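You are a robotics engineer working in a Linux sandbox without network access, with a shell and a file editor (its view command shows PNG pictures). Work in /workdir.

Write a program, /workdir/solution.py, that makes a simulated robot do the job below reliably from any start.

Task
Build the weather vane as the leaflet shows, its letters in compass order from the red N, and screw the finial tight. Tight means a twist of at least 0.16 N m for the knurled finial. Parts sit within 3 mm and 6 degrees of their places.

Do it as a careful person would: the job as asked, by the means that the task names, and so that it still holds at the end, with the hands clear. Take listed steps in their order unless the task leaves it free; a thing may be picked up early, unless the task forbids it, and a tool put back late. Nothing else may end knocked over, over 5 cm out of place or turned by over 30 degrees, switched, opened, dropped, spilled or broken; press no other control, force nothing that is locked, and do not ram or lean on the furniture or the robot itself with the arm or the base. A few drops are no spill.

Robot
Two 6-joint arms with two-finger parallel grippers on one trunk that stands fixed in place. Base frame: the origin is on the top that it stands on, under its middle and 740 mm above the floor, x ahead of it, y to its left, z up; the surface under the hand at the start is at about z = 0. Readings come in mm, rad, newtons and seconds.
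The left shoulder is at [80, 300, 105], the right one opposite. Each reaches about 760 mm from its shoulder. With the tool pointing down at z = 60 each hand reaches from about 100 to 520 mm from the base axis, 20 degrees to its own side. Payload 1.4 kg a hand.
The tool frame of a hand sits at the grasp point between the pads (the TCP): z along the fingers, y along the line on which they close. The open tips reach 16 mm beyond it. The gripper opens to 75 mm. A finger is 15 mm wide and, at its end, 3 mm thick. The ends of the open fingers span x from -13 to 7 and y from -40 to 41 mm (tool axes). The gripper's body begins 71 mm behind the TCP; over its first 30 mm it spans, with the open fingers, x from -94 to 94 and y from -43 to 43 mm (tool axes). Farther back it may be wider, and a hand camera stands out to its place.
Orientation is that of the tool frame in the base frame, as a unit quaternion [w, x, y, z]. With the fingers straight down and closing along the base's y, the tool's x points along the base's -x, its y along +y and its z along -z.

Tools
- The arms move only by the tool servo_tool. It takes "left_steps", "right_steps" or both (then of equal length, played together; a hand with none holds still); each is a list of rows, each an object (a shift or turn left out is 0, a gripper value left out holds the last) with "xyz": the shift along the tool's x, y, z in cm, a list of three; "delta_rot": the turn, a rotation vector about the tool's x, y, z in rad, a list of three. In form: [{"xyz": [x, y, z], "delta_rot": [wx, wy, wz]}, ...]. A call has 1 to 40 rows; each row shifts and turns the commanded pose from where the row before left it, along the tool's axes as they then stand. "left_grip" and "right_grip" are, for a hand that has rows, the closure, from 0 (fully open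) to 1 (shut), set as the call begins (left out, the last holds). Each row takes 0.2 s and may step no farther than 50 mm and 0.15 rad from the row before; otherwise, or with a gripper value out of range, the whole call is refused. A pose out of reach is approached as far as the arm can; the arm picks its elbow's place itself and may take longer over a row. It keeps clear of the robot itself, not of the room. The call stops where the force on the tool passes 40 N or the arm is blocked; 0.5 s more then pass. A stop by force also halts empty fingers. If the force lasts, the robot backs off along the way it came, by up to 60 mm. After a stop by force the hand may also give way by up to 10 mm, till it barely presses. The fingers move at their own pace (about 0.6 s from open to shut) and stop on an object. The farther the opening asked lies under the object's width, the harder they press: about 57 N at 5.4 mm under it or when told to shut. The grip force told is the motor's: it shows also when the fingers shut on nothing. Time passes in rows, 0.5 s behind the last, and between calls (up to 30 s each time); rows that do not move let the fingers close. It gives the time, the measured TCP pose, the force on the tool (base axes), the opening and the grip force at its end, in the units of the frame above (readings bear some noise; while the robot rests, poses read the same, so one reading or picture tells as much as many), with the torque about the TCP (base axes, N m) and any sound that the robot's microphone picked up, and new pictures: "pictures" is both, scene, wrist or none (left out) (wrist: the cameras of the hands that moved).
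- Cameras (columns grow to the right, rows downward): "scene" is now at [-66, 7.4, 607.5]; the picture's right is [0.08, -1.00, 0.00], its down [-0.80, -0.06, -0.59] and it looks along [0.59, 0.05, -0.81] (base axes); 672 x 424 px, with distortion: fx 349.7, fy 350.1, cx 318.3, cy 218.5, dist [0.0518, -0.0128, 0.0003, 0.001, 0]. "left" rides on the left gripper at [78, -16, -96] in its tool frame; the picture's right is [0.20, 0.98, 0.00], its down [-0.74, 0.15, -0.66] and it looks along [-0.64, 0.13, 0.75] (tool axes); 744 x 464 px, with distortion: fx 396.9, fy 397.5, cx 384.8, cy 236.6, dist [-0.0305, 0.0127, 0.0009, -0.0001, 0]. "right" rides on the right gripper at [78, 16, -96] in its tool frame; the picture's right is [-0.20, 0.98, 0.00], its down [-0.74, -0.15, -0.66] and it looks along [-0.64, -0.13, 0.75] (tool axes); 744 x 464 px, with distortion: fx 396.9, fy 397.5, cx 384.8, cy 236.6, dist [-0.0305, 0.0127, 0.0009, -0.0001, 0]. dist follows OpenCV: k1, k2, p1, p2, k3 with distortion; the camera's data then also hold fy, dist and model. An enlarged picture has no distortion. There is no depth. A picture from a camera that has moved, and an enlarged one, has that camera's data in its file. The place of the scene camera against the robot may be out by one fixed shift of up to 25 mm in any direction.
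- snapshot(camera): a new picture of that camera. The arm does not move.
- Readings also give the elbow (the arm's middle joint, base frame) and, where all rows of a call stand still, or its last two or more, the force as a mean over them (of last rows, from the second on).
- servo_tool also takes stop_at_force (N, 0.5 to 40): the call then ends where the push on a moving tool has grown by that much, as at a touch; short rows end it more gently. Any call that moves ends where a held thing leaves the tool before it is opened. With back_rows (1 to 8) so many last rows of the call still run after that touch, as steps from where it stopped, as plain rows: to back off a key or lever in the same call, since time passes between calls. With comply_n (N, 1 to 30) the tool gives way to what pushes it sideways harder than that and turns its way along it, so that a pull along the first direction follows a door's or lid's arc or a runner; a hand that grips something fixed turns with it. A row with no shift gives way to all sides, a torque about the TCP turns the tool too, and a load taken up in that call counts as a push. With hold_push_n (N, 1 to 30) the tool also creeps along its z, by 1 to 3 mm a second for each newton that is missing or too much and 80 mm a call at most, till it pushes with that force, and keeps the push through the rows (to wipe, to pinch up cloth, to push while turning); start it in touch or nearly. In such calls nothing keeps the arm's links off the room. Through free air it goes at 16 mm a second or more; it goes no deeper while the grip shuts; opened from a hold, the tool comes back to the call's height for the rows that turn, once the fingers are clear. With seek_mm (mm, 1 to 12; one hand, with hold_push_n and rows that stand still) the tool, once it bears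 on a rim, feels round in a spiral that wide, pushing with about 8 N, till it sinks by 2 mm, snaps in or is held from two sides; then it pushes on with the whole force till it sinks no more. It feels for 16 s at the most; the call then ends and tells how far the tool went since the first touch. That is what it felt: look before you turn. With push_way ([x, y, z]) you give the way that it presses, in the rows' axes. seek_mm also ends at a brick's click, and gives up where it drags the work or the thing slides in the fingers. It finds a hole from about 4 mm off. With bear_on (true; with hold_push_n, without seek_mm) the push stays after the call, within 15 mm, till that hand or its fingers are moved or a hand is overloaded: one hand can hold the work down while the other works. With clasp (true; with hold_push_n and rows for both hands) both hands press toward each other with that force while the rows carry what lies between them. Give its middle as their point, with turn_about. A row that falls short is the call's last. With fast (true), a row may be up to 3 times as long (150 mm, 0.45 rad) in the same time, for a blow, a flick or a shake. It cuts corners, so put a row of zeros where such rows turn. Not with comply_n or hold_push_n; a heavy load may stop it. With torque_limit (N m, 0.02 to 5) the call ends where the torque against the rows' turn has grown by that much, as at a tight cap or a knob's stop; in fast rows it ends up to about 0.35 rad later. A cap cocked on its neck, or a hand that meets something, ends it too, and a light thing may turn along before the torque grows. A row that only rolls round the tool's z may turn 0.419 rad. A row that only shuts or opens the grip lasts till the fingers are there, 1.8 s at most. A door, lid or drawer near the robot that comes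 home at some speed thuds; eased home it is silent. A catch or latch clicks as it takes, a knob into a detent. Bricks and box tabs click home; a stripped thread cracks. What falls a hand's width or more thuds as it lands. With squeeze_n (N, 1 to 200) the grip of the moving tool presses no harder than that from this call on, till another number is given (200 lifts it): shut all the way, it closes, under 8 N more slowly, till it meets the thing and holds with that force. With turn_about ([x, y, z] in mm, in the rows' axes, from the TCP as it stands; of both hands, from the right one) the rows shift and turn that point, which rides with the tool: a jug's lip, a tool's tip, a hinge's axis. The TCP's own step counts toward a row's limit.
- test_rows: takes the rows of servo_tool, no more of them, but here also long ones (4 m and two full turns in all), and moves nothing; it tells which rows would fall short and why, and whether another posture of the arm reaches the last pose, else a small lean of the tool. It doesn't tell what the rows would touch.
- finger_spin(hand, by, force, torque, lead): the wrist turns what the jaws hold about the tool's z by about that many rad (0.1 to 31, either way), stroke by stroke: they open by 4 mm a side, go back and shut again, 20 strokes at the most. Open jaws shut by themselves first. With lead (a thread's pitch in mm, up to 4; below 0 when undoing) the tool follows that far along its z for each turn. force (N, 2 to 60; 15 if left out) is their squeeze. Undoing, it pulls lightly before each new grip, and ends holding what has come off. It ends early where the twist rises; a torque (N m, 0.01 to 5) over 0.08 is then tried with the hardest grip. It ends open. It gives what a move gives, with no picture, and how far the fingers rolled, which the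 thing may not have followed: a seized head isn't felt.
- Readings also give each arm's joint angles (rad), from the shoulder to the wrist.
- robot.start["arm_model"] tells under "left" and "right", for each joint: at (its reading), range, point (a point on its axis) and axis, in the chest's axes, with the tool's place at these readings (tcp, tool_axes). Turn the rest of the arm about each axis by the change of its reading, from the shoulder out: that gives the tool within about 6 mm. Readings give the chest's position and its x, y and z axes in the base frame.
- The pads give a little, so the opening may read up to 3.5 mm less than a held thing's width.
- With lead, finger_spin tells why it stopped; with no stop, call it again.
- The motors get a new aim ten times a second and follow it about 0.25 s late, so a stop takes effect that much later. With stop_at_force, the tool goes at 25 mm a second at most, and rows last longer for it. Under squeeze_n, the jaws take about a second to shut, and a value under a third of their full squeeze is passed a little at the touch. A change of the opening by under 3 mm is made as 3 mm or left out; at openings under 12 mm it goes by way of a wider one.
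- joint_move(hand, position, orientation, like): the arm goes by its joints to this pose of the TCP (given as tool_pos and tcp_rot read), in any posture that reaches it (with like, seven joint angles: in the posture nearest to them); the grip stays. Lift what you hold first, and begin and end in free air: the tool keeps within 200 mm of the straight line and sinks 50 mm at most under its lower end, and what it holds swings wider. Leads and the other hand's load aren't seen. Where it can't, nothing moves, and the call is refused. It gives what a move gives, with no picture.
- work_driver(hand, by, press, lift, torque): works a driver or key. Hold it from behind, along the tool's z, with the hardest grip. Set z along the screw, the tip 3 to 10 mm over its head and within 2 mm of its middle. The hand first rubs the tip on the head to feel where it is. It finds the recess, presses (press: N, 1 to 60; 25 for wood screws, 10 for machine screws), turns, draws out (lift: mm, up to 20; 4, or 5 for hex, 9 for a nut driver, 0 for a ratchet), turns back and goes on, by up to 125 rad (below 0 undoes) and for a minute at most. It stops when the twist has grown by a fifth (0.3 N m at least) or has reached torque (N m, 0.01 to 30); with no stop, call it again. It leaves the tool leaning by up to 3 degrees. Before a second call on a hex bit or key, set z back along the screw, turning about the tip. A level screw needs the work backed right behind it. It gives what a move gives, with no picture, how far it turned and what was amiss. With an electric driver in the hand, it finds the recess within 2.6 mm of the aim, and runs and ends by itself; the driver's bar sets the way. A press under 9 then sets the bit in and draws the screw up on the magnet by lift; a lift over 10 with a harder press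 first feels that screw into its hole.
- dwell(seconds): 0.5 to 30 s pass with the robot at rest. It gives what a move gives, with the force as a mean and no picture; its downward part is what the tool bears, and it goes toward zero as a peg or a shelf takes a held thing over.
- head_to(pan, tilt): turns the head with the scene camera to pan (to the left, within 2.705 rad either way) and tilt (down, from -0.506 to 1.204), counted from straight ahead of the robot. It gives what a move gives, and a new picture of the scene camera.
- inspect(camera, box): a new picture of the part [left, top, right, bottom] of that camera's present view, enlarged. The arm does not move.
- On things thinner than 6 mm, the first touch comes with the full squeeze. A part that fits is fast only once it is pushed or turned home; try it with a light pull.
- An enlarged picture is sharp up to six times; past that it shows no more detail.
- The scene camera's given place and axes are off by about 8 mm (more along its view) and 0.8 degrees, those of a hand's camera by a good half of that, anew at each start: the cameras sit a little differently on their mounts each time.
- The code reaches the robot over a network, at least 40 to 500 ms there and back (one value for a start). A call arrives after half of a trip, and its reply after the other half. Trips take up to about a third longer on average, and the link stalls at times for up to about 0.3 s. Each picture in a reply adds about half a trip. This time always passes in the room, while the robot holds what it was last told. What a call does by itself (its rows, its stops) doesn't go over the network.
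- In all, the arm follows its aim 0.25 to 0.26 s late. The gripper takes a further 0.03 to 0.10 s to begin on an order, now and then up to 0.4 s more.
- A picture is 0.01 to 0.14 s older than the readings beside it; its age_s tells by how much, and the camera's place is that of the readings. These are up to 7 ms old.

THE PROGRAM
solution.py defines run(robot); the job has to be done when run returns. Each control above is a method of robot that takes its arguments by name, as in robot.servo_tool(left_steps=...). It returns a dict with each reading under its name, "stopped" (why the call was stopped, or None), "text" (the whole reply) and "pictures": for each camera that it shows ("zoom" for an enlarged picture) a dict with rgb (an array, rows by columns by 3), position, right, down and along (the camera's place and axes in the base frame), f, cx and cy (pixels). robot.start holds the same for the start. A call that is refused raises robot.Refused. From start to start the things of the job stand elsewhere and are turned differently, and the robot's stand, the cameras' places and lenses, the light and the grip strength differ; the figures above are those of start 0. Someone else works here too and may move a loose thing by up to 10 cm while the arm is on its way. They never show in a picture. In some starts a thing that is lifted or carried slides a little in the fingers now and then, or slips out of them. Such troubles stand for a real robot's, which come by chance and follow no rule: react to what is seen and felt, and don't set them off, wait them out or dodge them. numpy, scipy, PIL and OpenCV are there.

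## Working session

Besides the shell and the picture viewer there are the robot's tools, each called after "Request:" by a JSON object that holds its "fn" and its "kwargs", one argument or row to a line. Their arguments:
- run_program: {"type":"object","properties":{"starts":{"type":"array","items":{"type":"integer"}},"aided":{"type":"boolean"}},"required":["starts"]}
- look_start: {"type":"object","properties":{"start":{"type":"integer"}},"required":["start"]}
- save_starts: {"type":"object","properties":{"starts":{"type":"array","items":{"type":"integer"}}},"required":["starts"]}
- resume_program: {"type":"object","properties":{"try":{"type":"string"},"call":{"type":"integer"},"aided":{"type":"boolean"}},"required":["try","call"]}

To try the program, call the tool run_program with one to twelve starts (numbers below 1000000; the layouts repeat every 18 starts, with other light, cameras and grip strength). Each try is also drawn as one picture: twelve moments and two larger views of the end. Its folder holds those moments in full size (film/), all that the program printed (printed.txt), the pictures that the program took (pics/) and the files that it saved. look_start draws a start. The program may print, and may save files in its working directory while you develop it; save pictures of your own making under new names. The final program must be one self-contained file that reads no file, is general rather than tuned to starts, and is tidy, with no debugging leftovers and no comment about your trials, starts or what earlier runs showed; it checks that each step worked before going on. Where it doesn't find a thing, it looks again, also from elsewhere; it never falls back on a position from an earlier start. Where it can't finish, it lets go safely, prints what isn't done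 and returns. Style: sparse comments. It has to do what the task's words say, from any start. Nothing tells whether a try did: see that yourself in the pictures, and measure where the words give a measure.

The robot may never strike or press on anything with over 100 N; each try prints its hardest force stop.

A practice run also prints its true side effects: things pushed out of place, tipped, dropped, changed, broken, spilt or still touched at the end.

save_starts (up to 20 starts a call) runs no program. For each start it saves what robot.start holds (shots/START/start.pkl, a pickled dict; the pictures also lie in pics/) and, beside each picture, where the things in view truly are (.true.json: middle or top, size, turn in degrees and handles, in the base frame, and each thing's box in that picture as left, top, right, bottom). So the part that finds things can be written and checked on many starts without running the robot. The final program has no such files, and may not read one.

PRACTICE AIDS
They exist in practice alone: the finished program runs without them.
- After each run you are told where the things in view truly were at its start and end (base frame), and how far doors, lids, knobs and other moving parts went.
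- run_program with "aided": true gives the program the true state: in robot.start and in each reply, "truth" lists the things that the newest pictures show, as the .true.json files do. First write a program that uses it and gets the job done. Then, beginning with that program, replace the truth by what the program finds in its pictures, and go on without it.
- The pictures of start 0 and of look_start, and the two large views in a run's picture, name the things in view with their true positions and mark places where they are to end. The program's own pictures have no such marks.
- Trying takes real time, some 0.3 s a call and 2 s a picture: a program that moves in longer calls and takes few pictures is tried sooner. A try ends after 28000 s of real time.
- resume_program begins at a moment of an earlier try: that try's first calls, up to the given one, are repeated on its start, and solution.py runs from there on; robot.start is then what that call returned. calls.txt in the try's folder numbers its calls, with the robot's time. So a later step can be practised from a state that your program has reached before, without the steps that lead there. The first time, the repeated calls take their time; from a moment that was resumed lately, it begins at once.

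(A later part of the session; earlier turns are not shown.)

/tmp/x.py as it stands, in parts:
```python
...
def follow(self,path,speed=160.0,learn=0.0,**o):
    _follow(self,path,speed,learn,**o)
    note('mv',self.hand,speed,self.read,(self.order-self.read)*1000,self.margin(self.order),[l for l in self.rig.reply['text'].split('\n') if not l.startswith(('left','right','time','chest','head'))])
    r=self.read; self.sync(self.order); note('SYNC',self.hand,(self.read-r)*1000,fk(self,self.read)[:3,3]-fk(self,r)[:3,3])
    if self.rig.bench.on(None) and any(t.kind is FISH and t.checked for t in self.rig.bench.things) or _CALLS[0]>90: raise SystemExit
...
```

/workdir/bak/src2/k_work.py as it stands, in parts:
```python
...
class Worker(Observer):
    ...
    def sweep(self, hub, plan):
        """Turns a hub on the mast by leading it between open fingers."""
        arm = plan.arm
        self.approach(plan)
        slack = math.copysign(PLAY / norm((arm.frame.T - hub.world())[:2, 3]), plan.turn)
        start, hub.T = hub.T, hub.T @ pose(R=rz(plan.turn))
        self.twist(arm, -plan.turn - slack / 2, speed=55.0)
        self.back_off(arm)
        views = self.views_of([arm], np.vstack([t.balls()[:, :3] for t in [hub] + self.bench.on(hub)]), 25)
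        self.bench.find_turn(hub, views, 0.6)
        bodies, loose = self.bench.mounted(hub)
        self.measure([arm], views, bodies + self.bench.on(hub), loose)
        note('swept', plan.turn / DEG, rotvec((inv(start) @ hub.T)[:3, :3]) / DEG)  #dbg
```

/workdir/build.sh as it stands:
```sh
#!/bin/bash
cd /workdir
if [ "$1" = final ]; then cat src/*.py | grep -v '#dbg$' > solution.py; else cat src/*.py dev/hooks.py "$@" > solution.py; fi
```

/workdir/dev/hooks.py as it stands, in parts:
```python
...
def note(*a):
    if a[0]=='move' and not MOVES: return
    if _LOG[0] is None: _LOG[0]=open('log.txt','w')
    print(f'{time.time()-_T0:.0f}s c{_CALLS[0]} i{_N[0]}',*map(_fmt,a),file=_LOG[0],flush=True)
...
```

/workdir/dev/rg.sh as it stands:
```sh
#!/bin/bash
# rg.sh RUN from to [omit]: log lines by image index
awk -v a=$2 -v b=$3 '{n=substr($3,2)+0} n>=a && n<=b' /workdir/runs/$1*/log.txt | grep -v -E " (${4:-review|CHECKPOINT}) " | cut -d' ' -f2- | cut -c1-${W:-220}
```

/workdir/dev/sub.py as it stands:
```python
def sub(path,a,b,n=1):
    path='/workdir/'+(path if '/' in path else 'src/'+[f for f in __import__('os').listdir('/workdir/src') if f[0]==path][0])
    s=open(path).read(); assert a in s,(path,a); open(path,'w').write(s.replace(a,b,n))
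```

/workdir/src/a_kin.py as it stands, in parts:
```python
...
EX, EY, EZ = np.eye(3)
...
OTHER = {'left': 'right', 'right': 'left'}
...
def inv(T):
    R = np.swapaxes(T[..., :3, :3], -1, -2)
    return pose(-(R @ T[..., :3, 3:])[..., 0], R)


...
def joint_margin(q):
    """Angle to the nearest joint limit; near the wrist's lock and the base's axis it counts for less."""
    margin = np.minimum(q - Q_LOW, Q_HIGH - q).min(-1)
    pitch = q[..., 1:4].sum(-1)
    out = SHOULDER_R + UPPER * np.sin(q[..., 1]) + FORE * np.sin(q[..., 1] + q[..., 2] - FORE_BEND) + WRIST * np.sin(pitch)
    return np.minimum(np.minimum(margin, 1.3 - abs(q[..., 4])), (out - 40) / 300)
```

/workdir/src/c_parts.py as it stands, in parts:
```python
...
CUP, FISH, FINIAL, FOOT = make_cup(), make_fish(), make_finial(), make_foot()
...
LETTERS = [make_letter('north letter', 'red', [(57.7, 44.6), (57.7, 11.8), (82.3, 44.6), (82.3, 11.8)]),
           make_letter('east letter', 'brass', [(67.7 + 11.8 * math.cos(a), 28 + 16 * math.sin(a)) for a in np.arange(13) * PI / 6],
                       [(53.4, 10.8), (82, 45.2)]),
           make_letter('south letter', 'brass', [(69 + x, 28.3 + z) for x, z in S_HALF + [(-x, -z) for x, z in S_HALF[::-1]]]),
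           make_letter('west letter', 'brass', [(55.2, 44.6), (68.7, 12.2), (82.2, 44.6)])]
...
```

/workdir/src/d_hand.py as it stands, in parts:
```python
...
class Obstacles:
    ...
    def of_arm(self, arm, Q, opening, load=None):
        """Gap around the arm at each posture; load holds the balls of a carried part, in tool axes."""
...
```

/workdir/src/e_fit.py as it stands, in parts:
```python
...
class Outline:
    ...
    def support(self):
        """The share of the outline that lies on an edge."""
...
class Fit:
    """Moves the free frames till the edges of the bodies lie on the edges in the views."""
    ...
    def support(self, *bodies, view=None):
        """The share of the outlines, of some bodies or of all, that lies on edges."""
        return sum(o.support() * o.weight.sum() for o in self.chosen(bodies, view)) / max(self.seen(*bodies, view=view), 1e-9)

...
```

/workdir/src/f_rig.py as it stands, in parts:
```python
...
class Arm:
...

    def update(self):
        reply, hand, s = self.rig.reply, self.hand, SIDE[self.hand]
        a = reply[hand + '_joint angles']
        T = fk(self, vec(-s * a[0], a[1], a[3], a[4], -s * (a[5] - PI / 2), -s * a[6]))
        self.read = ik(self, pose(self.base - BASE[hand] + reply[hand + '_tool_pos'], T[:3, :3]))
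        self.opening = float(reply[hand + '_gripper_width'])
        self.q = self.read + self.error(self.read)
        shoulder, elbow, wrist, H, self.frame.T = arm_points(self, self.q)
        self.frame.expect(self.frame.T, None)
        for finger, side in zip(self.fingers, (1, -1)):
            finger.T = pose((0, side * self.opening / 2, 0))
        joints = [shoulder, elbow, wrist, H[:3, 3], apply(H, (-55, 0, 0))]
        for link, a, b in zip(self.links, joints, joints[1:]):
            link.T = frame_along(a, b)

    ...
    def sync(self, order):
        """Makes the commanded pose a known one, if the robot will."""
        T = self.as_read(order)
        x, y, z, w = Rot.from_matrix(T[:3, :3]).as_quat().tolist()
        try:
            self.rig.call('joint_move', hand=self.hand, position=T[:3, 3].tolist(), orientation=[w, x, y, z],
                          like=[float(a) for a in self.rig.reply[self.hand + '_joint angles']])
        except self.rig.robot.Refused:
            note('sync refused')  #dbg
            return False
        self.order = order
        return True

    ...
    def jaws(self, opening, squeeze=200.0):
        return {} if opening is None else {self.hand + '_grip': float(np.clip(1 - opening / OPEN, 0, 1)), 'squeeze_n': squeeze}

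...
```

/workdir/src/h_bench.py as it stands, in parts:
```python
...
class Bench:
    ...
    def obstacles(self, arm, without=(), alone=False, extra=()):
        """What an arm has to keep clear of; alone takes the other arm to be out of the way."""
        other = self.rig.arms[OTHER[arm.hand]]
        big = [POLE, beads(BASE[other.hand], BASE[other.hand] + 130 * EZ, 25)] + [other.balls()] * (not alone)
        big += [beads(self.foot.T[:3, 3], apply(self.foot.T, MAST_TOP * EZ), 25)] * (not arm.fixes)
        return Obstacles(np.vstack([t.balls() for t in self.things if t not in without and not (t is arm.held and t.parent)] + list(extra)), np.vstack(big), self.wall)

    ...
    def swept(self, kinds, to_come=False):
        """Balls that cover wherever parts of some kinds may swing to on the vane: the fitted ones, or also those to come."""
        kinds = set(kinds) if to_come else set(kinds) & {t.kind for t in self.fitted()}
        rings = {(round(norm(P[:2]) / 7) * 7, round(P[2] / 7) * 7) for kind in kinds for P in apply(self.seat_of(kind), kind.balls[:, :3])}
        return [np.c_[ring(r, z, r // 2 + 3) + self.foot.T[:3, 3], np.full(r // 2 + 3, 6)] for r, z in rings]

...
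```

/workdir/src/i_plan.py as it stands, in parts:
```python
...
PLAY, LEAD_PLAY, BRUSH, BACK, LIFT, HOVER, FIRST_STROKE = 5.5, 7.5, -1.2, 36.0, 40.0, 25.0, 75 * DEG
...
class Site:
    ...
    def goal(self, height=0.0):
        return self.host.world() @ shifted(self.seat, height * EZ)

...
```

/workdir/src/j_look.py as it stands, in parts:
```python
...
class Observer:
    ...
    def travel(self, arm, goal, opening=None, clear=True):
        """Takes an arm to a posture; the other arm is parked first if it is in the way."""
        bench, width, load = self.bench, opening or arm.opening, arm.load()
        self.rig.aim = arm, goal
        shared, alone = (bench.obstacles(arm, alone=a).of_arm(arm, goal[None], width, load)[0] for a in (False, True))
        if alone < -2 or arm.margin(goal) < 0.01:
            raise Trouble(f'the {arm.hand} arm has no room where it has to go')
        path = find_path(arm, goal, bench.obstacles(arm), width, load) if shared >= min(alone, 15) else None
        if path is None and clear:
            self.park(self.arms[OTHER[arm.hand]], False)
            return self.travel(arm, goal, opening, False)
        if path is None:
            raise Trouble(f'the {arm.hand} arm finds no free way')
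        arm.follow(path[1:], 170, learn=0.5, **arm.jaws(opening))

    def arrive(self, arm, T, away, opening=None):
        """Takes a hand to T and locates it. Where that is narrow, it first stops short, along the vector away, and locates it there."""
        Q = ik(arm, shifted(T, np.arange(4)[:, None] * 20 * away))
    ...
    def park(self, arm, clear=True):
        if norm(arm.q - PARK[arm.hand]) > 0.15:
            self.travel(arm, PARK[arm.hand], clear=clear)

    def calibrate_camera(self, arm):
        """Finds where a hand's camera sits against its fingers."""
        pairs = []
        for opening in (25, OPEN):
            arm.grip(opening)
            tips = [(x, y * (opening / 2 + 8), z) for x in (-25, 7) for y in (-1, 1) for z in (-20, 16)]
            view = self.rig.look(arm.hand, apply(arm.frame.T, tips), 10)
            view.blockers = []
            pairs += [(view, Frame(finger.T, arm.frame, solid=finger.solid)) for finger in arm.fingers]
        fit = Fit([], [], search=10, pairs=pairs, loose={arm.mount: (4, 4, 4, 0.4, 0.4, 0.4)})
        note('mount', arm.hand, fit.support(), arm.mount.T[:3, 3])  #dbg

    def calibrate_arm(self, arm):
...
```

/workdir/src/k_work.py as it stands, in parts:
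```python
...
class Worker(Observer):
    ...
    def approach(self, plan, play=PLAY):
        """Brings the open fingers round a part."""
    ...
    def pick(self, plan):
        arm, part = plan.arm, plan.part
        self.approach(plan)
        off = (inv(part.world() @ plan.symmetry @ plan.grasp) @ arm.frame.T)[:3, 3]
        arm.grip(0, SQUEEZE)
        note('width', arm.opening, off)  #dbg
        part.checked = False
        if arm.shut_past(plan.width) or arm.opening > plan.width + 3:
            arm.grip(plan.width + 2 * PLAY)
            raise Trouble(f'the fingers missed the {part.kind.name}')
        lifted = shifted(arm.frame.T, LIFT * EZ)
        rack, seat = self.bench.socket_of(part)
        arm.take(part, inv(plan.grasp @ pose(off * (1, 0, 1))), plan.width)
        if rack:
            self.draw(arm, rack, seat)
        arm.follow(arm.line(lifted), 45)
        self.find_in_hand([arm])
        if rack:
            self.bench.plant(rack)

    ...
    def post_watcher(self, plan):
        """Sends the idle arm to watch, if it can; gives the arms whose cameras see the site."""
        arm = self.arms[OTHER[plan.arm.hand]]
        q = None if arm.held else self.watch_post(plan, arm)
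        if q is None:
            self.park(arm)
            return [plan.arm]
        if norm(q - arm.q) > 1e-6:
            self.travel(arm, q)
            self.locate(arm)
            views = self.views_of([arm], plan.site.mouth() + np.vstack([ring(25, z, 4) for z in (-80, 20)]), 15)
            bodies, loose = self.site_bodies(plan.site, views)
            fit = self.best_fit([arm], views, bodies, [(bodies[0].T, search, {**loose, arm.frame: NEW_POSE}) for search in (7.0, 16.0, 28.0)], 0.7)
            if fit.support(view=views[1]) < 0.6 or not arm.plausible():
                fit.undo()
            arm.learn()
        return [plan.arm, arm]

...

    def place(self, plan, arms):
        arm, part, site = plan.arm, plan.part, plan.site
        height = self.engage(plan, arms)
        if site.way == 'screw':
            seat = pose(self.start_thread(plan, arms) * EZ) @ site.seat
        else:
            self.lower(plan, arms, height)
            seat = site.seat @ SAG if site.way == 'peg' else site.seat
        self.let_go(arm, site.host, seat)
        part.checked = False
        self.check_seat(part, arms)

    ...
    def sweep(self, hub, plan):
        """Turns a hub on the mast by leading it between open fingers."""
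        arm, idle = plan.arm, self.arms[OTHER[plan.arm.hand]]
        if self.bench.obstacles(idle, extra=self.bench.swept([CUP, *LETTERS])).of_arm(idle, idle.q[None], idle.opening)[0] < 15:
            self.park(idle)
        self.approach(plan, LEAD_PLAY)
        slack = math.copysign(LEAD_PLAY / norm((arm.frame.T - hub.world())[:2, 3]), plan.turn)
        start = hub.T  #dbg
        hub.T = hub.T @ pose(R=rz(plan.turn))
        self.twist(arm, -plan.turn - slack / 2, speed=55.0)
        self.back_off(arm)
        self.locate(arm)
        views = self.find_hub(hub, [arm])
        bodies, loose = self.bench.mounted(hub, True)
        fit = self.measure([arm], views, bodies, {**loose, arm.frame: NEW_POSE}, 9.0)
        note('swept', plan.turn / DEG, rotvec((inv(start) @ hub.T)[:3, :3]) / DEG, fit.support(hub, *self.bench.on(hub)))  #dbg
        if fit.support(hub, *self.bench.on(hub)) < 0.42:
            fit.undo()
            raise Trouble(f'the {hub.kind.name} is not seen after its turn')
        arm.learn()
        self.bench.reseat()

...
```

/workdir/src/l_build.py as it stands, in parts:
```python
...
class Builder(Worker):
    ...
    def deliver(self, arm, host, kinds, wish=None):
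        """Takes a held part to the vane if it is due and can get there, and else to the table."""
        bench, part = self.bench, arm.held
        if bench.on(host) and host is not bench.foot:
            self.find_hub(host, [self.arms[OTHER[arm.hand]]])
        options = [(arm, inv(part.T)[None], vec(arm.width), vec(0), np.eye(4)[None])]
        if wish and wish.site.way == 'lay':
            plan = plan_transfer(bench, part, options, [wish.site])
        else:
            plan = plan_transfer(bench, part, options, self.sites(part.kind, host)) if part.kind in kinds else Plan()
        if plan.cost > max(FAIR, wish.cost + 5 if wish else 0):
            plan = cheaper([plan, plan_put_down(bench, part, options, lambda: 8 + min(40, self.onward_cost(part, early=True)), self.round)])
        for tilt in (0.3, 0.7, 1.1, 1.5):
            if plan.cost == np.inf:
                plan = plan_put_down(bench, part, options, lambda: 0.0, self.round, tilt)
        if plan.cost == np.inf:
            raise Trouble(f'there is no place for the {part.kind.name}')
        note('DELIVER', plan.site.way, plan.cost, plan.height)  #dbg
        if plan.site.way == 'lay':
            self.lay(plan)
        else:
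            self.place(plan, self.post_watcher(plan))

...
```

```bash
cd /workdir && cat src/i_plan.py
```

```text
# ---------------------------------------------------------------- choosing grasps

PLAY, LEAD_PLAY, BRUSH, BACK, LIFT, HOVER, FIRST_STROKE = 5.5, 7.5, -1.2, 36.0, 40.0, 25.0, 75 * DEG
SHOVE, TABLE = 35.0, Frame(pose())


class Grasps:
    """Tool poses on a part, from families (pinched point, closing axes, width, depth in the fingers, step, cost)."""

    def __init__(self, kind, families, symmetries=(np.eye(4),)):
        poses, widths, costs = [], [], []
        P = kind.solid.P[::len(kind.solid.P) // 350 + 1]
        for point, axes, width, depth, step, cost in families:
            frames = np.array([np.c_[np.cross(y, z), y, z] for y in axes for z in [unit(np.cross(y, EX + 1e-6 * EZ))]])
            R = (frames[:, None, None] @ ry(np.arange(0, 360, step) * DEG)[:, None] @ rz(vec(0, PI))).reshape(-1, 3, 3)
            T = pose(point - R @ vec(-2, 0, depth), R)
            local = apply(inv(T), P)
            gaps = [hand_gaps(local, width + 2.4)[0] + 2] + [g for back in (0, 12, 25) for g in hand_gaps(local + (0, 0, back), width + 2 * PLAY)]
            T = T[np.min(gaps, (0, 2)) > 2]
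            poses.append(T)
            widths += [width] * len(T)
            costs += [cost] * len(T)
        self.T, self.width, self.cost, self.symmetries = np.concatenate(poses), np.array(widths), np.array(costs), np.array(symmetries)


def turns(n):
    return pose(R=rz(np.arange(n) * 2 * PI / n))


GRASPS = {}


def grasps_of(kind):
    if kind not in GRASPS:
        round_rod = [rx(a) @ EY for a in np.arange(0, 180, 10) * DEG]
        if kind in (LONG_SLEEVE, BRASS_SLEEVE):
            h = kind.solid.points[:, 2].max()
            grasps = Grasps(kind, [((0, 0, h - 6), [EY], 18, 9, 3, 0), ((0, 0, h - 16), [EY], 18, 9, 6, 1)],
                            [*turns(24), *(turns(24) @ pose((0, 0, h), rx(PI)))])
        elif kind in (HUB3, HUB4):
            families = [((23, 0, 14), [EY], 14.6, 10, 3, 0)] + [((0, 0, 14), [EY], 57.2, 10, 5, 1)] * (kind is HUB4)
            grasps = Grasps(kind, families, turns(round(2 * PI / kind.period)))
        elif kind is FINIAL:
            grasps = Grasps(kind, [((0, 0, 11.5), [EY], 28, 9, 5, 0)], turns(24))
        elif kind is FISH:
            grasps = Grasps(kind, [((0, 0, 15), [EY], 20, 9, 5, 0)] + [((x, 0, 13), round_rod, 6, 10, 15, x / 10) for x in (26, 45, 64)])
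        else:
            places = (16, 21.5, 27) if kind is CUP else (20, 30, 39)
            families = [((x, 0, 7), round_rod, 6, depth, 15, cost) for x in places for depth, cost in ((10.5, 0), (12.8, 1.5))]
            families += [((0, 0, 9), [EY], 12.5, 11, 10, 0), ((0, 0, -11), [EX, EY], 8, 12.5, 15, 5)]
            families += [((56.8, 0.5, 7), [ry(a * DEG) @ EZ for a in (-40, -20, 0, 20, 40)], 41.6, 12.5, 10, 7)] * (kind is CUP)
            grasps = Grasps(kind, families)
            grasps.cost = grasps.cost + 3 * abs(grasps.T[:, 2, 1]) * (kind is not CUP)
        GRASPS[kind] = grasps
    return GRASPS[kind]


def reach_cost(arm, poses, least=0.05):
    """For each candidate (last axis of a stack of poses), what it costs to come near the joints' limits."""
    Q = ik(arm, np.asarray(poses))
    margin = arm.margin(Q).min(0)
    return np.where(margin > least, 60 * np.maximum(0, 0.35 - margin) ** 2 + 10 * (margin < 0.09) + arm.shyness(np.asarray(poses)).max(0), np.inf)


def room_cost(arm, poses, opening, obstacles):
    """For each candidate, what it costs to come near other things."""
    gap = np.full(len(opening), FAR)
    for T in poses:
        live = gap > BRUSH
        gap[live] = np.minimum(gap[live], obstacles.of_arm(arm, ik(arm, T[live]), opening[live]))
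    return np.where(gap > BRUSH, 12 * np.exp(-gap / 3.5) + 2 * np.exp(-gap / 15) + 10 * (gap < 0.5), np.inf)


def sight_cost(arm, poses, opening, mouths, eye):
    """For each site and grasp, what it costs that the hand hides the site from an eye."""
    P = mouths[:, None] + unit(eye - mouths)[:, None] * np.arange(12, 230, 18)[:, None]
    local = (P[:, None] - poses[..., None, :3, 3]) @ poses[..., :3, :3]
    return 2.0 * np.clip(1 - np.min(hand_gaps(local, opening[:, None], SIDE[arm.hand]), (0, 3)) / 10, 0, 1)


def blind(arm, poses, obstacles, short, radius):
    """For each tool pose, whether something stands before the hand's camera, up to a share of the way short of the finger tips."""
    lens = arm.mount.T[:3, 3]
    return obstacles.of_load(beads(lens, short * lens + 20 * EZ, 6), poses) < radius - 6


def cheapest(bound, rest):
    """Index and cost of the best candidate, given a cheap share of the cost and a function for the rest."""
    order, best = np.argsort(bound, axis=None), (None, np.inf)
    for k in range(0, np.isfinite(bound).sum(), 60):
        chunk = order[k:k + 60]
        if bound.flat[chunk[0]] + 0.2 + k / 250 >= best[1]:
            break
        cost = bound.flat[chunk] + rest(*np.unravel_index(chunk, bound.shape))
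        if cost.min() < best[1]:
            best = np.unravel_index(chunk[cost.argmin()], bound.shape), cost.min()
    return best


class Site:
    """Where a part goes: its seat on a host, how far above that it begins to engage, and how it gets there."""

    def __init__(self, host, seat, entry, way):
        self.host, self.seat, self.entry, self.way = host, seat, entry, way

    def goal(self, height=0.0):
        return self.host.world() @ shifted(self.seat, height * EZ)

    def mouth(self):
        return self.goal(self.entry * (self.way != 'peg'))[:3, 3]


class Plan:
    def __init__(self, cost=np.inf, **details):
        self.cost, self.turn, self.shove = cost, 0.0, None
        self.__dict__.update(details)


def cheaper(plans):
    return min(plans, key=lambda plan: plan.cost, default=Plan())


def pick_options(bench, part, without=(), extra=()):
    """For each arm, the grasps that can take a part from where it is, with their costs and best symmetries."""
    grasps, options = grasps_of(part.kind), []
    tool = (part.world() @ grasps.symmetries)[:, None] @ grasps.T
    for arm in bench.rig.arms.values():
        cost = np.where(tool[..., 2, 2] < 0.2, grasps.cost, np.inf)
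        live = np.isfinite(cost)
        cost[live] += reach_cost(arm, [tool[live], backed(tool[live], BACK), shifted(tool[live], LIFT * EZ)])
        live = np.isfinite(cost)
        poses = [tool[live], backed(tool[live], BACK / 2), backed(tool[live], BACK), shifted(tool[live], LIFT * EZ)]
        opening = np.broadcast_to(grasps.width, cost.shape)[live] + 2 * PLAY
        obstacles = bench.obstacles(arm, [part, *without], True, extra)
        cost[live] += room_cost(arm, poses, opening, obstacles)
        live = np.isfinite(cost)
        cost[live] += 7 * blind(arm, backed(tool[live], BACK / 2), obstacles, 0.2, 0)
        live = np.isfinite(cost.min(0))
        if live.any():
            options.append((arm, grasps.T[live], grasps.width[live], cost.min(0)[live], grasps.symmetries[cost.argmin(0)[live]]))
    return options


def pick_cost(options):
    return min([costs.min() for _, _, _, costs, _ in options], default=np.inf)


def release_heights(arm, tool, opening, site, obstacles):
    """How far above its seat each grasp has to let go of a part that slides down the mast, and what the way costs."""
    heights, costs = np.full(len(tool), np.inf), np.full(len(tool), np.inf)
    live = np.ones(len(tool), bool)
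    worst = np.zeros(len(tool))
    for height in [site.entry + HOVER, *np.linspace(site.entry - 12, 0, int(site.entry / 14) + 1)]:
        T = shifted(tool[live], height * EZ)
        poses = [T, backed(T, BACK)] if height < site.entry else [T]
        worst[live] = np.maximum(worst[live], room_cost(arm, poses, opening[live], obstacles) + reach_cost(arm, poses))
        cost = worst + 0.04 * height + 0.0008 * height ** 2 + (np.inf if height > site.entry else 0)
        heights, costs = np.where(cost < costs, height, heights), np.minimum(cost, costs)
        live &= np.isfinite(worst)
    return heights, costs


def plan_transfer(bench, part, options, sites, without=()):
    """The best of some ways to hold a part, at the best of some sites."""
    site, goals, plans = sites[0], np.array([s.goal() for s in sites]), []
    for arm, grasps, widths, costs, symmetries in options:
        obstacles = bench.obstacles(arm, [part, *without], alone=True)
        tool = goals[:, None] @ grasps
        poses = [shifted(tool, (site.entry + HOVER) * EZ)]
        if site.way == 'screw':
            poses += [(goals @ pose(site.entry * EZ, rz(-a)))[:, None] @ grasps for a in np.linspace(0, FIRST_STROKE, 4)]
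        elif site.way != 'slide':
            poses += [tool, backed(tool, BACK / 2), backed(tool, BACK)]
        bound = costs + reach_cost(arm, poses)
        if site.way != 'lay':
            bound += sight_cost(arm, shifted(tool, site.entry * EZ), widths, np.array([s.mouth() for s in sites]), bench.rig.scene.world()[:3, 3])
        heights = np.zeros(bound.shape)

        def rest(s, g):
            if site.way != 'slide':
                hidden = np.any([blind(arm, T[s, g], obstacles, 0.5, 12) for T in poses[:2]], 0) if site.way == 'screw' else 0
                return room_cost(arm, [T[s, g] for T in poses], widths[g] + 2 * PLAY, obstacles) + 6 * hidden
            heights[s, g], cost = release_heights(arm, tool[s, g], widths[g] + 2 * PLAY, site, obstacles)
            return cost

        best, cost = cheapest(bound, rest)
        if best:
            s, g = best
            plans.append(Plan(cost, arm=arm, part=part, symmetry=symmetries[g], grasp=grasps[g], width=widths[g], site=sites[s], height=heights[s, g]))
    return cheaper(plans)


def plan_with_turn(bench, part, options, sites):
    """Transfers into a socket for which its hub has first to be turned."""
    hub, turns_tried = sites[0].host, np.arange(-12, 12) * PI / 12
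    start, plans = hub.T, []
    for turn in turns_tried:
        hub.T = start @ pose(R=rz(turn))
        plans.append(plan_transfer(bench, part, options, sites))
    hub.T = start
    costs = np.array([plan.cost for plan in plans])
    for plan, turn, *near in zip(plans, turns_tried, np.roll(costs, 1), np.roll(costs, -1)):
        plan.cost, plan.turn = np.mean(np.minimum(near + [plan.cost], plan.cost + 12)) + 2 + 1.2 * abs(turn), turn
    return plans


def plan_sweep(bench, hub, turn):
    """A loose hold on something that stands out from a hub, with which a hand can lead it round by turn."""
    riders, plans = bench.on(hub), []
    swings = hub.world() @ pose(R=rz(np.linspace(0, turn, int(abs(turn) / 0.3) + 2))) @ inv(hub.world())
    for arm in bench.rig.arms.values():
        fixed = bench.obstacles(arm, riders + [hub], alone=True)
        for part in riders + [hub]:
            grasps, moving = grasps_of(part.kind), bench.obstacles(arm, [part], alone=True)
            G = (grasps.symmetries[:, None] @ grasps.T).reshape(-1, 4, 4)
            widths = np.tile(grasps.width, len(grasps.symmetries))
            tool = part.world() @ G
            lever = np.linalg.norm((tool[:, :3, 3] - hub.world()[:3, 3])[:, :2], axis=1)
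            first = [tool, backed(tool, BACK / 2), backed(tool, BACK)]
            later = [S @ tool for S in swings[1:]] + [swings[-1] @ first[-1]]
            bound = np.where((abs(tool[:, 2, 1]) < 0.5) & (tool[:, 2, 2] < 0) & (widths < 15), 120 / (lever + 1) + 4 * abs(tool[:, 2, 1]), np.inf)
            live = np.isfinite(bound)
            bound[live] += reach_cost(arm, [T[live] for T in first + later])
            best, cost = cheapest(bound, lambda g: room_cost(arm, [T[g] for T in first], widths[g] + 2 * LEAD_PLAY, moving)
                                  + room_cost(arm, [T[g] for T in later], widths[g] + 2 * LEAD_PLAY, fixed))
            if best:
                plans.append(Plan(cost, arm=arm, part=part, symmetry=np.eye(4), grasp=G[best], width=widths[best], turn=turn))
    return cheaper(plans)


def plan_put_down(bench, part, options, onward, seed, tilt=0.0):
    """The best way to lay a part on a free spot of the table, counting what the function onward says the next step costs."""
    rng, kind, plans = np.random.default_rng(seed), part.kind, []
    spots = rng.uniform((170, -380, 0), (480, 380, 0), (400, 3))
    poses = np.array([resting(kind, rz(a) @ rx(tilt) @ rz(b) @ kind.rests[rng.integers(len(kind.rests))], spot)
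                      for spot, (a, b) in zip(spots, rng.uniform(0, 2 * PI, (400, 2)))])
    room = bench.obstacles(bench.rig.arms['left'], [part]).of_load(kind.balls, poses)
    poses = poses[(room > 28) & (np.linalg.norm(spots - bench.foot.T[:3, 3], axis=1) > 120 + kind.solid.radius / 2)]
    state = part.T, part.parent
    for T in poses[:90] if options else []:
        plan = plan_transfer(bench, part, options, [Site(TABLE, T, 10.0, 'lay')])
        if plan.cost < cheaper(plans).cost:
            part.T, part.parent = T, None
            plan.cost += onward()
            part.T, part.parent = state
            plans += [plan] * int(np.isfinite(plan.cost))
        if len(plans) > 7:
            break
    return cheaper(plans)


def slid(part, contact, shift):
    """The likely pose of a part on the table after a point of it has been pushed by a shift."""
    P = part.balls()[:, :2]
    x, y = contact[:2] - P.mean(0)
    return shifted(turning(rz((x * shift[1] - y * shift[0]) / (P.var(0).sum() + x * x + y * y + 50)), contact) @ part.T, shift)


def plan_push(bench, part, ball, way):
    """The best pose of the nearly shut fingers from which to push a ball of a part along a way."""
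    tips, plans = np.vstack([finger.points + s * PLAY * EY for s, finger in FINGERS.items()]), []
    for arm in bench.rig.arms.values():
        *angles, run_up = grid(heading(ball[:3] - BASE[arm.hand]) + vec(-0.5, 0, 0.5), vec(0, 20, 35, 45, 55) * DEG, np.arange(8) * PI / 4, (12, 20))
        R = tool_rot(*angles)
        tool = pose(ball[:3] - way * (ball[3] + run_up[:, None]) - 16 * R[..., 2], R)
        tool[:, 2, 3] += max(2.5, ball[2] - 2) - apply(tool, tips)[..., 2].min(1)
        first = [tool, backed(tool, BACK / 2), backed(tool, BACK)]
        later = [shifted(tool, way * (run_up[:, None] + SHOVE - 8) * t) for t in (0.33, 0.67, 1)]
        before, after, opening = bench.obstacles(arm, alone=True), bench.obstacles(arm, [part], alone=True), np.full(len(R), 2 * PLAY)
        best, cost = cheapest(reach_cost(arm, first + later + [backed(later[-1], BACK)]), lambda g: (
            room_cost(arm, [T[g] for T in first], opening[g], before) + room_cost(arm, [T[g] for T in later], opening[g], after)) / 2)
        if best:
            plans.append(Plan(cost, arm=arm, part=part, symmetry=np.eye(4), grasp=inv(part.T) @ tool[best], width=0.0,
                              shove=way * (run_up[best] + SHOVE - 8), rest=slid(part, ball[:3], way * SHOVE)))
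    return cheaper(plans)


def plan_shove(bench, part, onward):
    """A push that slides a part out of an awkward place, counting what the function onward says the next step costs."""
    start, balls, pushes, plans = part.T, part.balls(), [], []
    low = balls[balls[:, 2] - balls[:, 3] < 13]
    ends = {(low[:, :2] @ way[:2] - low[:, 3]).argmin() for way in ring(1, 0, 8)} if len(low) else []
    others = bench.obstacles(bench.rig.arms['left'], [part])
    for ball, way in itertools.product([low[k] for k in ends], unit(ring(1, 0, 12))):
        T = slid(part, ball[:3], way * SHOVE)
        room, before = others.of_load(part.kind.balls, np.array([T, start]))
        if room > min(before, 5) - 1 and way @ unit(part.middle() - ball[:3]) > -0.35:
            remote = min(abs(norm(apply(T, part.solid.centre) - base) - 350) for base in BASE.values())
            pushes.append((remote / 4 - room / 5, ball, way, T))
    for rank, ball, way, T in sorted(pushes, key=lambda push: push[0]):
        plan = plan_push(bench, part, ball, way)
        if plan.cost < np.inf and len(plans) < 14:
            part.T = T
            plan.cost += min(onward(), 70 + rank)
            part.T = start
            plans.append(plan)
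    return cheaper(plans)


def plan_strokes(bench, finial):
    """The arm, grasp and range of angles that turn the finial farthest at a time, clear of the fish however it swings."""
    grasps, step, plans = grasps_of(FINIAL), 6 * DEG, []
    tool = (bench.foot.world() @ pose((0, 0, SEATS[-1] + 2)) @ turns(60))[:, None] @ grasps.T
    for arm in bench.rig.arms.values():
        obstacles = bench.obstacles(arm, [finial], alone=True, extra=bench.swept([FISH, CUP]))
        cost = np.where(tool[..., 2, 2] < 0, reach_cost(arm, [tool, shifted(tool, 10 * EZ)]), np.inf)
        live = cost < 2.5
        cost[live] += room_cost(arm, [tool[live]], np.full(live.sum(), 28 + 2 * PLAY), obstacles) / 2
        cost[~live] = np.inf
        for count in range(6, 31):
            worst = np.max([np.roll(cost, -k, 0) for k in range(count + 1)], 0)
            k, g = np.unravel_index(worst.argmin(), worst.shape)
            plans.append(Plan(worst[k, g] + 12 / (count * step), arm=arm, part=finial, symmetry=np.eye(4), grasp=grasps.T[g],
                              width=grasps.width[g], height=0.0, start=(k + count) * step, turn=count * step))
    return cheaper(plans)
```

```bash
cd /workdir && sed -n 60,195p src/d_hand.py
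```

```text
    t = np.linspace(0, 1, 5)[1:, None]
    wrist = apply(H, [(0, 0, 0), (-55, 0, 0), (0, 0, -40)])
    palm = apply(T, [(-44, 0, -125), (-20, 0, -65), (-70, 0, -70), (0, 0, -5), (85, -17 * SIDE[arm.hand], -104), (35, 0, -112)])
    centres = np.concatenate([s[:, None] + (e - s)[:, None] * t, e[:, None] + (w - e)[:, None] * t, wrist, palm], 1)
    return centres, vec(52, 52, 52, 60, 58, 52, 48, 48, 40, 52, 42, 45, 66, 62, 45, 24, 30)


class Obstacles:
    """Small balls on the table, big balls for the rest of the robot, and the wall."""

    def __init__(self, small, big, wall):
        self.small, self.big, self.wall = small, big, wall
        self.tree = cKDTree(small[:, :3])

    def nearest(self, P):
        d, i = self.tree.query(P, 3, distance_upper_bound=100)
        return (d - np.append(self.small[:, 3], 0)[i]).min(-1)

    def of_load(self, balls, poses):
        """Gap between a part at each pose and the other things."""
        return np.minimum(FAR, (self.nearest(apply(poses, balls[:, :3])) - balls[:, 3]).min(1))

    def of_arm(self, arm, Q, opening, load=None):
        """Gap around the arm at each posture; load holds the balls of a carried part, in tool axes."""
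        if len(Q) > 150:
            openings = np.broadcast_to(opening, len(Q))
            return np.concatenate([self.of_arm(arm, Q[k:k + 150], openings[k:k + 150], load) for k in range(0, len(Q), 150)])
        if not len(Q):
            return np.zeros(0)
        T, opening = fk(arm, Q), np.broadcast_to(opening, len(Q))[:, None]
        centres, radii = arm_balls(arm, Q)
        links = centres[:, :11]
        gaps = [self.nearest(links) - radii[:11] - 5, links[..., 2] - radii[:11], self.wall - centres[..., 0] - radii,
                ball_gaps(centres, radii, self.big), body_gaps(arm, Q, opening),
                apply(T, BODIES[arm.hand].points)[..., 2] - 3]
        for s, finger in FINGERS.items():
            gaps.append(apply(T, finger.points)[..., 2] + s * opening / 2 * T[:, 2, 1:2] + 1 + np.minimum(finger.points[:, 2], 0) / 25)
        middle = apply(T, [(0, 0, -75)])[:, 0]
        near = self.small[((self.small[:, :3] > middle.min(0) - 160) & (self.small[:, :3] < middle.max(0) + 160)).all(1)]
        if len(near):
            fingers, body = hand_gaps(apply(inv(T), near[:, :3]), opening, SIDE[arm.hand])
            gaps.append(np.minimum(fingers, body - 2.5) - near[:, 3])
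        if load is not None:
            P = apply(T, load[:, :3])
            gaps += [self.nearest(P) - load[:, 3], P[..., 2] - load[:, 3], self.wall - P[..., 0],
                     ball_gaps(P, load[:, 3], np.vstack([self.big, COLUMNS]))]
        return np.minimum(FAR, np.min([g.min(1) for g in gaps], 0))


def ball_gaps(centres, radii, balls):
    return (np.linalg.norm(centres[:, :, None] - balls[:, :3], axis=3) - balls[:, 3]).min(2) - radii


def from_line(P, a, b):
    P, d = P - a[..., None, :], (b - a)[..., None, :]
    return np.linalg.norm(P - d * np.clip((P * d).sum(-1) / (d * d).sum(-1), 0, 1)[..., None], axis=-1)


def body_gaps(arm, Q, opening):
    """How much nearer the robot would let a hand come to its own upper arm and to the bases."""
    shoulder, elbow, _, _, T = arm_points(arm, Q)
    gaps = np.full((len(Q), 1), FAR)
    near = np.min([np.linalg.norm(T[:, :2, 3] - base[:2], axis=1) for base in BASE.values()], 0) < 300
    if near.any():
        lens = BODIES[arm.hand].pieces[3].points
        finger = vec((7, 3, 16), (-5, 3, 16), (7, 7, -10), (-27, 7, -10), (7, 18, -37), (-51, 18, -37), (-93, 27, -51))
        body = np.stack(grid((-98, -46, 6), (-50, 0, 50), (-62, -89)), 1)
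        P = [apply(T[near], finger * (1, s, 1)) + s * (opening[near] / 2 * T[near, :3, 1])[:, None] for s in (1, -1)]
        P = np.concatenate(P + [apply(T[near], np.vstack([body, lens]))], 1)
        limit = np.r_[np.full(P.shape[1] - len(lens), 52), np.full(len(lens), 44)]
        lines = [from_line(P, shoulder[near], elbow[near]) - limit]
        for base in BASE.values():
            lines += [from_line(P, base, base + 100 * EZ) - limit - 16, from_line(P, base - 85 * EY, base + 85 * EY) - 52]
        gaps[near, 0] = np.min(lines, (0, 2))
    return gaps


JOINT_LEVER = vec(500, 500, 400, 260, 220, 130)


def joint_line(a, b, step=14.0):
    return np.linspace(a, b, int(norm((b - a) * JOINT_LEVER) / step) + 2)


def find_path(arm, goal, obstacles, opening, load=None):
    """Postures that take an arm to goal and keep well clear, leaving and entering narrow places straight; None if there are none."""
    start = arm.q

    def gaps(Q):
        return obstacles.of_arm(arm, Q, opening, load)

    def way_out(q):
        T, best = fk(arm, q), (gaps(q[None])[0] + 3, q)
        for back, up in ((45, 0), (30, 30), (0, 45), (80, 0), (55, 55), (0, 90)):
            Q = joint_line(q, ik(arm, shifted(backed(T, back), up * EZ)))
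            gap = gaps(Q)
            if best[0] < 22 and arm.margin(Q[-1]) > 0.06 and gap.min() > gap[0] - 2 and gap[-1] > best[0]:
                best = gap[-1], Q[-1]
        return best[1]

    path = find_way(arm, way_out(start), way_out(goal), gaps) if norm(goal - start) > 0.25 else None
    return [start, *path, goal] if path else find_way(arm, start, goal, gaps)


def find_way(arm, start, goal, gaps):
    """Joins two postures, straight or by one or two waypoints."""
    ends = np.array([start, goal])
    end_gaps, end_places = gaps(ends), fk(arm, ends)[:, :3, 3]

    def free(a, b, margin):
        Q = joint_line(a, b)
        away = np.linalg.norm(fk(arm, Q)[:, None, :3, 3] - end_places, axis=2)
        need = np.minimum(margin, (end_gaps - 3 + 0.1 * away).min(1))
        return all((gaps(Q[k::4]) >= need[k::4]).all() for k in (2, 0, 1, 3))

    rng = np.random.default_rng(0)
    for margin in (24, 14):
        if free(start, goal, margin):
            return [start, goal]
        t = rng.uniform(0, 1, (500, 1))
        via = start + t * (goal - start) + rng.normal(0, 1, (500, 6)) * rng.uniform(0.05, 0.6, (500, 1))
        via -= rng.uniform(0, 0.6, (500, 1)) * vec(0, 1, 0.3, -0.6, 0, 0)
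        via = via[arm.margin(via) > 0.09]
        via = via[gaps(via) >= margin]
        via = via[np.argsort(sum(np.linalg.norm((via - q) * JOINT_LEVER, axis=1) for q in ends))]
        outward, inward = [], []
        for q in np.vstack([via[:40], via[40::4]]):
            first, last = free(start, q, margin), free(q, goal, margin)
            if first and last:
                return [start, q, goal]
            for a, b in ([(q, b) for b in inward[:5]] if first else [(a, q) for a in outward[:5]] if last else []):
                if free(a, b, margin):
                    return [start, a, b, goal]
            outward += [q] * first
            inward += [q] * last
    return None
```

```bash
cd /workdir && cp -r src bak/src13 && cat > /tmp/e.py <<'EOF'
exec(open('/workdir/dev/sub.py').read())
sub('k', '''        arm, idle = plan.arm, self.arms[OTHER[plan.arm.hand]]
        if self.bench.obstacles(idle, extra=self.bench.swept([CUP, *LETTERS])).of_arm(idle, idle.q[None], idle.opening)[0] < 15:
            self.park(idle)
        self.approach(plan, LEAD_PLAY)''', '''        arm = plan.arm
        self.park(arm.other())
        self.approach(plan, LEAD_PLAY)''')
sub('k', '''        arm, part = plan.arm, plan.part
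        self.approach(plan)
        part.T, part.checked''', '''        arm, part = plan.arm, plan.part
        self.park(arm.other())
        self.approach(plan)
        part.T, part.checked''')
sub('k', "arm = self.arms[OTHER[plan.arm.hand]]", "arm = plan.arm.other()")
sub('j', "self.park(self.arms[OTHER[arm.hand]], False)", "self.park(arm.other(), False)")
sub('l', "[self.arms[OTHER[arm.hand]]]", "[arm.other()]")
sub('h', "other = self.rig.arms[OTHER[arm.hand]]", "other = arm.other()")
sub('f', '''    def update(self):
        reply, hand''', '''    def other(self):
        return next(arm for arm in self.rig.arms.values() if arm is not self)

    def update(self):
        reply, hand''')
sub('j', '''        arm.follow(path[1:], 170, learn=0.5, **arm.jaws(opening))
''', '''        arm.follow(path[1:], 170, learn=0.5, **arm.jaws(opening))
        if joint_margin(arm.order) > 0.1:
            arm.sync(arm.order)
''')
sub('k', '''    def place(self, plan, arms):
        arm, part, site = plan.arm, plan.part, plan.site
''', '''    def place(self, plan):
        arm, part, site = plan.arm, plan.part, plan.site
        arms = self.post_watcher(plan)
        self.arrive(arm, self.holding(plan, site.entry + HOVER), EZ)
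        if len(arms) == 1:
            arms = self.post_watcher(plan)
''')
EOF
python3 /tmp/e.py; grep -n "OTHER" src/*
```

```text
src/a_kin.py:15:OTHER = {'left': 'right', 'right': 'left'}
```

```bash
cd /workdir && cat > /tmp/e.py <<'EOF'
exec(open('/workdir/dev/sub.py').read())
sub('k', '''        self.arrive(arm, self.holding(plan, site.entry + HOVER), EZ)
        if len(arms) == 1:
''', '''        if len(arms) == 1:
            self.arrive(arm, site.goal(site.entry + HOVER) @ inv(part.T), EZ)
''')
sub('l', "self.place(plan, self.post_watcher(plan))", "self.place(plan)")
sub('a', "OTHER = {'left': 'right', 'right': 'left'}\n", "")
sub('j', '''        fit = Fit([], [], search=10, pairs=pairs, loose={arm.mount: (4, 4, 4, 0.4, 0.4, 0.4)})
        note('mount', arm.hand, fit.support(), arm.mount.T[:3, 3])  #dbg
''', '''        Fit([], [], search=10, pairs=pairs, loose={arm.mount: (4, 4, 4, 0.4, 0.4, 0.4)})
''')
sub('f', '''        """Makes the commanded pose a known one, if the robot will."""''', '''        """Makes the commanded pose a known one, if the robot will; rows alone let it drift."""''')
EOF
python3 /tmp/e.py; grep -n "OTHER" src/* dev/hooks.py; sed -n 1,30p src/a_kin.py; W=200 dev/rg.sh 040_start73 60 74 'review|CHECKPOINT|plant' | cut -c1-170 | head -20;  W=200 dev/rg.sh 040_start71 38 49 'review|CHECKPOINT|plant' | cut -c1-170 | head -20; W=200 dev/rg.sh 040_start72 270 279 'review|CHECKPOINT|plant' | cut -c1-170 | head -20
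```

```text
"""Builds the weather vane: sleeves, hubs, letters, cups and fish go onto the mast, then the finial is screwed tight."""
import itertools
import math
from collections import Counter

import numpy as np
import cv2
from scipy import ndimage
from scipy.spatial import ConvexHull, cKDTree
from scipy.spatial.transform import Rotation as Rot

EX, EY, EZ = np.eye(3)
PI, DEG = math.pi, math.pi / 180
SIDE = {'left': 1.0, 'right': -1.0}


# ---------------------------------------------------------------- geometry (poses are 4x4, singly or in stacks)

def vec(*a):
    return np.array(a, float)


def norm(v):
    return float(np.linalg.norm(v))


def unit(v):
    v = np.asarray(v, float)
    return v / (np.linalg.norm(v, axis=-1, keepdims=True) + 1e-12)

c179 i60 seated four-way hub 0.75 [-0.17 0.28 -0.47] [-0.08 -0.72 -0.5]
c179 i60 PLAN fish pointer left lay 6.38 20 0 0
c181 i60 locate left 0.64 9 7 [2.71 0.35]
c183 i61 measure ((fish p (0.83/356 0.47/351))) ([0.06 0.13 0.31 0.08] [1.6 -0.19 -1.99 0.57])
c183 i62 measure ((fish p (0.82/356 0.48/350))) ([0.09 0.12 0.3 0.08] [1.61 -0.06 -1.97 0.26])
c186 i63 measure ((fish p (0.80/298 0.52/339))) ([-0.76 -0.53 0.06 1.08] [-0.02 -0.56 -0.17 0.59])
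c186 i64 measure ((fish p (0.80/298 0.52/352))) ([-0.87 -0.4 0.18 1.14] [-0.04 -0.54 -0.11 0.76])
c186 i65 measure ((fish p (0.80/298 0.54/352))) ([-0.89 -0.35 0.21 1.19] [-0.05 -0.56 -0.11 0.79])
c189 i66 measure ((fish p (0.77/276 0.50/348))) ([-0.1 -0.06 -1.22 0.78] [0.19 0.01 0.07 0.99])
c189 i67 measure ((fish p (0.82/290 0.58/349))) ([0.02 -0.03 -1.38 0.59] [0.58 -0.03 0.01 3.13])
c189 i68 measure ((fish p (0.81/290 0.57/350))) ([0.03 -0.05 -1.36 0.75] [0.59 -0.04 0.03 3.31])
c192 i69 measure ((fish p (0.82/270 0.77/353))) ([0.31 0.32 0.17 0.8] [-0.17 -0.15 -0.33 2.22])
c195 i70 measure ((fish p (0.85/309 0.87/342))) ([-0.1 0.19 -0.17 0.48] [0.26 0.08 -0.2 0.18])
c198 i71 measure ((fish p (0.82/256 0.84/355))) ([0.49 -0.05 0.37 0.33] [0.16 -0.09 -0.16 0.44])
c201 i72 measure ((fish p (0.84/300 0.87/352))) ([-0.04 0.03 -0.12 0.09] [0.31 0.03 -0.22 0.18])
c201 i73 TROUBLE the hand does not line up with the fish pointer
c201 i73 back (6 5.6 5.2 4.8 4.4 4 3.6)
c217 i73 turn four-way hub 1.05 85 -12.9
c221 i74 locate right 0.82 5 5 [0.82 2.61]
c128 i38 off [-0.04 0.28 -6.8] [0.31 0.05 -0.43]
c132 i38 measure ((long s (0.89/60 0.90/120 0.89/107)) (foot (0.99/94 0.89/41 0.97/97))) ([-0.26 0.32 0.23 0.09] [0.05 0.01 0.01 0.14] [0.06 -0.04 0 0] [0.03 0.03 0.01 0.
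c132 i39 off [0.19 -0.19 -16.2] [0.18 0.17 -0.96]
c136 i39 measure ((long s (0.88/59 0.89/119 0.89/106)) (foot (0.97/122 0.85/43 0.90/97))) ([1.69 1.31 -0.63 0.22] [-0.23 -0.19 0.42 0.13] [-0.33 -0.02 -0 0] [0 0.02 -0.02
c136 i40 off [0.13 -0.26 -35.2] [-0.07 0.45 1.19]
c140 i40 measure ((long s (0.92/57 0.86/120 0.92/82)) (foot (0.94/265 0.89/116 0.49/46))) ([0.57 0.25 -0.58 0.24] [0.29 0.54 -0.22 0.3] [-0.01 0.02 0 0] [-0.02 -0.03 -0.1
c140 i41 off [-0 0.04 -78.3] [-0.06 0.52 -1.52]
c144 i41 measure ((long s (0.88/55 0.88/119 0.00/0)) (foot (0.95/384 0.82/100 0.85/90))) ([0.36 0.89 0.37 0.32] [-0.22 0.72 -0.38 0.22] [-0.11 0.01 0 0] [0.06 -0.1 0.09 0
c144 i42 off [0.31 0.55 -131.9] [1.43 -0.16 0.27]
c148 i42 measure ((long s (0.88/53 0.86/119 0.00/0)) (foot (0.89/357 0.92/101 1.00/107))) ([0.91 0.5 0.23 0.08] [0.11 0.64 -0.24 0.02] [-0.1 -0.13 0 0] [-0.06 -0.02 0.13 
c148 i43 off [0.39 0.24 -184.6] [0.93 -0.11 0.07]
c152 i43 measure ((long s (0.90/51 0.76/103 0.00/0)) (foot (0.85/377 0.96/237 0.93/112))) ([0.41 0.34 0.56 0.94] [0.01 0.09 -0 0.03] [-0.19 -0.15 0 0] [0.63 -0.04 -0.93 1
c152 i44 off [-0.13 -0.48 -222] [0.17 -0.22 0.19]
c153 i44 back (5.57 5.24 4.31 4.27 3.73 3.46 1.89)
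c157 i44 measure ((long s (0.81/129 0.92/135 0.00/0)) (foot (0.89/435 0.93/136 0.99/101))) ([-1.95 -1.46 -0.5 0.22] [0.18 0.26 -0 0.08] [0.32 -0.14 -0.43 3.55] [0.17 0.09
c157 i45 seated long sleeve 0.86 [-0.13 -0.33 -0.43] [-0.02 -0.03 -3.55]
c157 i45 PLAN four-way hub left slide 9.46 14.6 0 0
c157 i45 post right 14 1.71
c159 i45 locate left 0.41 4 2 [5.01 1.94]
c161 i46 measure ((four-w (0.00/0 0.39/295))) ([-0.11 -0.03 -13.2 6.22] [0.01 0 0.13 0.27])
c696 i270 seated three-way hub 0.89 [-0.45 0.07 -0.11] [-0.37 -0.1 -0.53]
c696 i270 PLAN wind cup left peg 4.97 12.5 0 0
c696 i270 post right 5 3.07
c698 i270 locate right 0.64 11 9 [4.64 0.84]
c700 i271 turn three-way hub 1.15 255.8 125.6
c700 i271 measure ((three- (0.88/366 0.81/251)) (foot (0.87/210 1.00/71)) (long s (0.79/66 0.86/105))) ([-0.76 -1.64 0.88 0.37] [0.24 -0.44 -0 1.3] [-0.15 -0.07 -0 0])
c702 i272 locate left 0.79 4 3 [4.61 1.6]
c704 i273 measure ((wind c (0.00/0 0.90/275))) ([-0.23 -0.23 0.27 0.07] [-0.78 -0.33 1.4 1.02])
c707 i274 measure ((wind c (0.00/0 0.92/272))) ([0.01 -0.08 0.04 0.01] [-0.02 0.13 -0.02 0.17])
c710 i275 measure ((wind c (0.00/0 0.15/268))) ([-0.45 1.04 -0.3 0.11] [0.71 -1.63 0.17 1.65])
c710 i276 measure ((wind c (0.00/0 0.17/242))) ([3.49 2.85 -6.32 1.58] [-0.61 -0.5 0.4 2.97])
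c710 i277 measure ((wind c (0.00/0 0.09/242))) ([6.5 0.06 -11.5 1.11] [-1.13 -0.01 0.72 0.94])
c710 i278 TROUBLE the wind cup is not where it was
c710 i278 back (6 5.6 5.2 4.8 4.4 4 3.6)
c727 i278 turn four-way hub 1.05 482.1 -212.1
c727 i278 turn three-way hub 1.05 125.7 21.7
c731 i279 locate right 0.68 12 7 [2.42 0.68]
```

```bash
cd /workdir && ./build.sh && python3 -c "import solution" && rm -rf runs/039*/pics runs/039*/m
```

```text
(no output)
```

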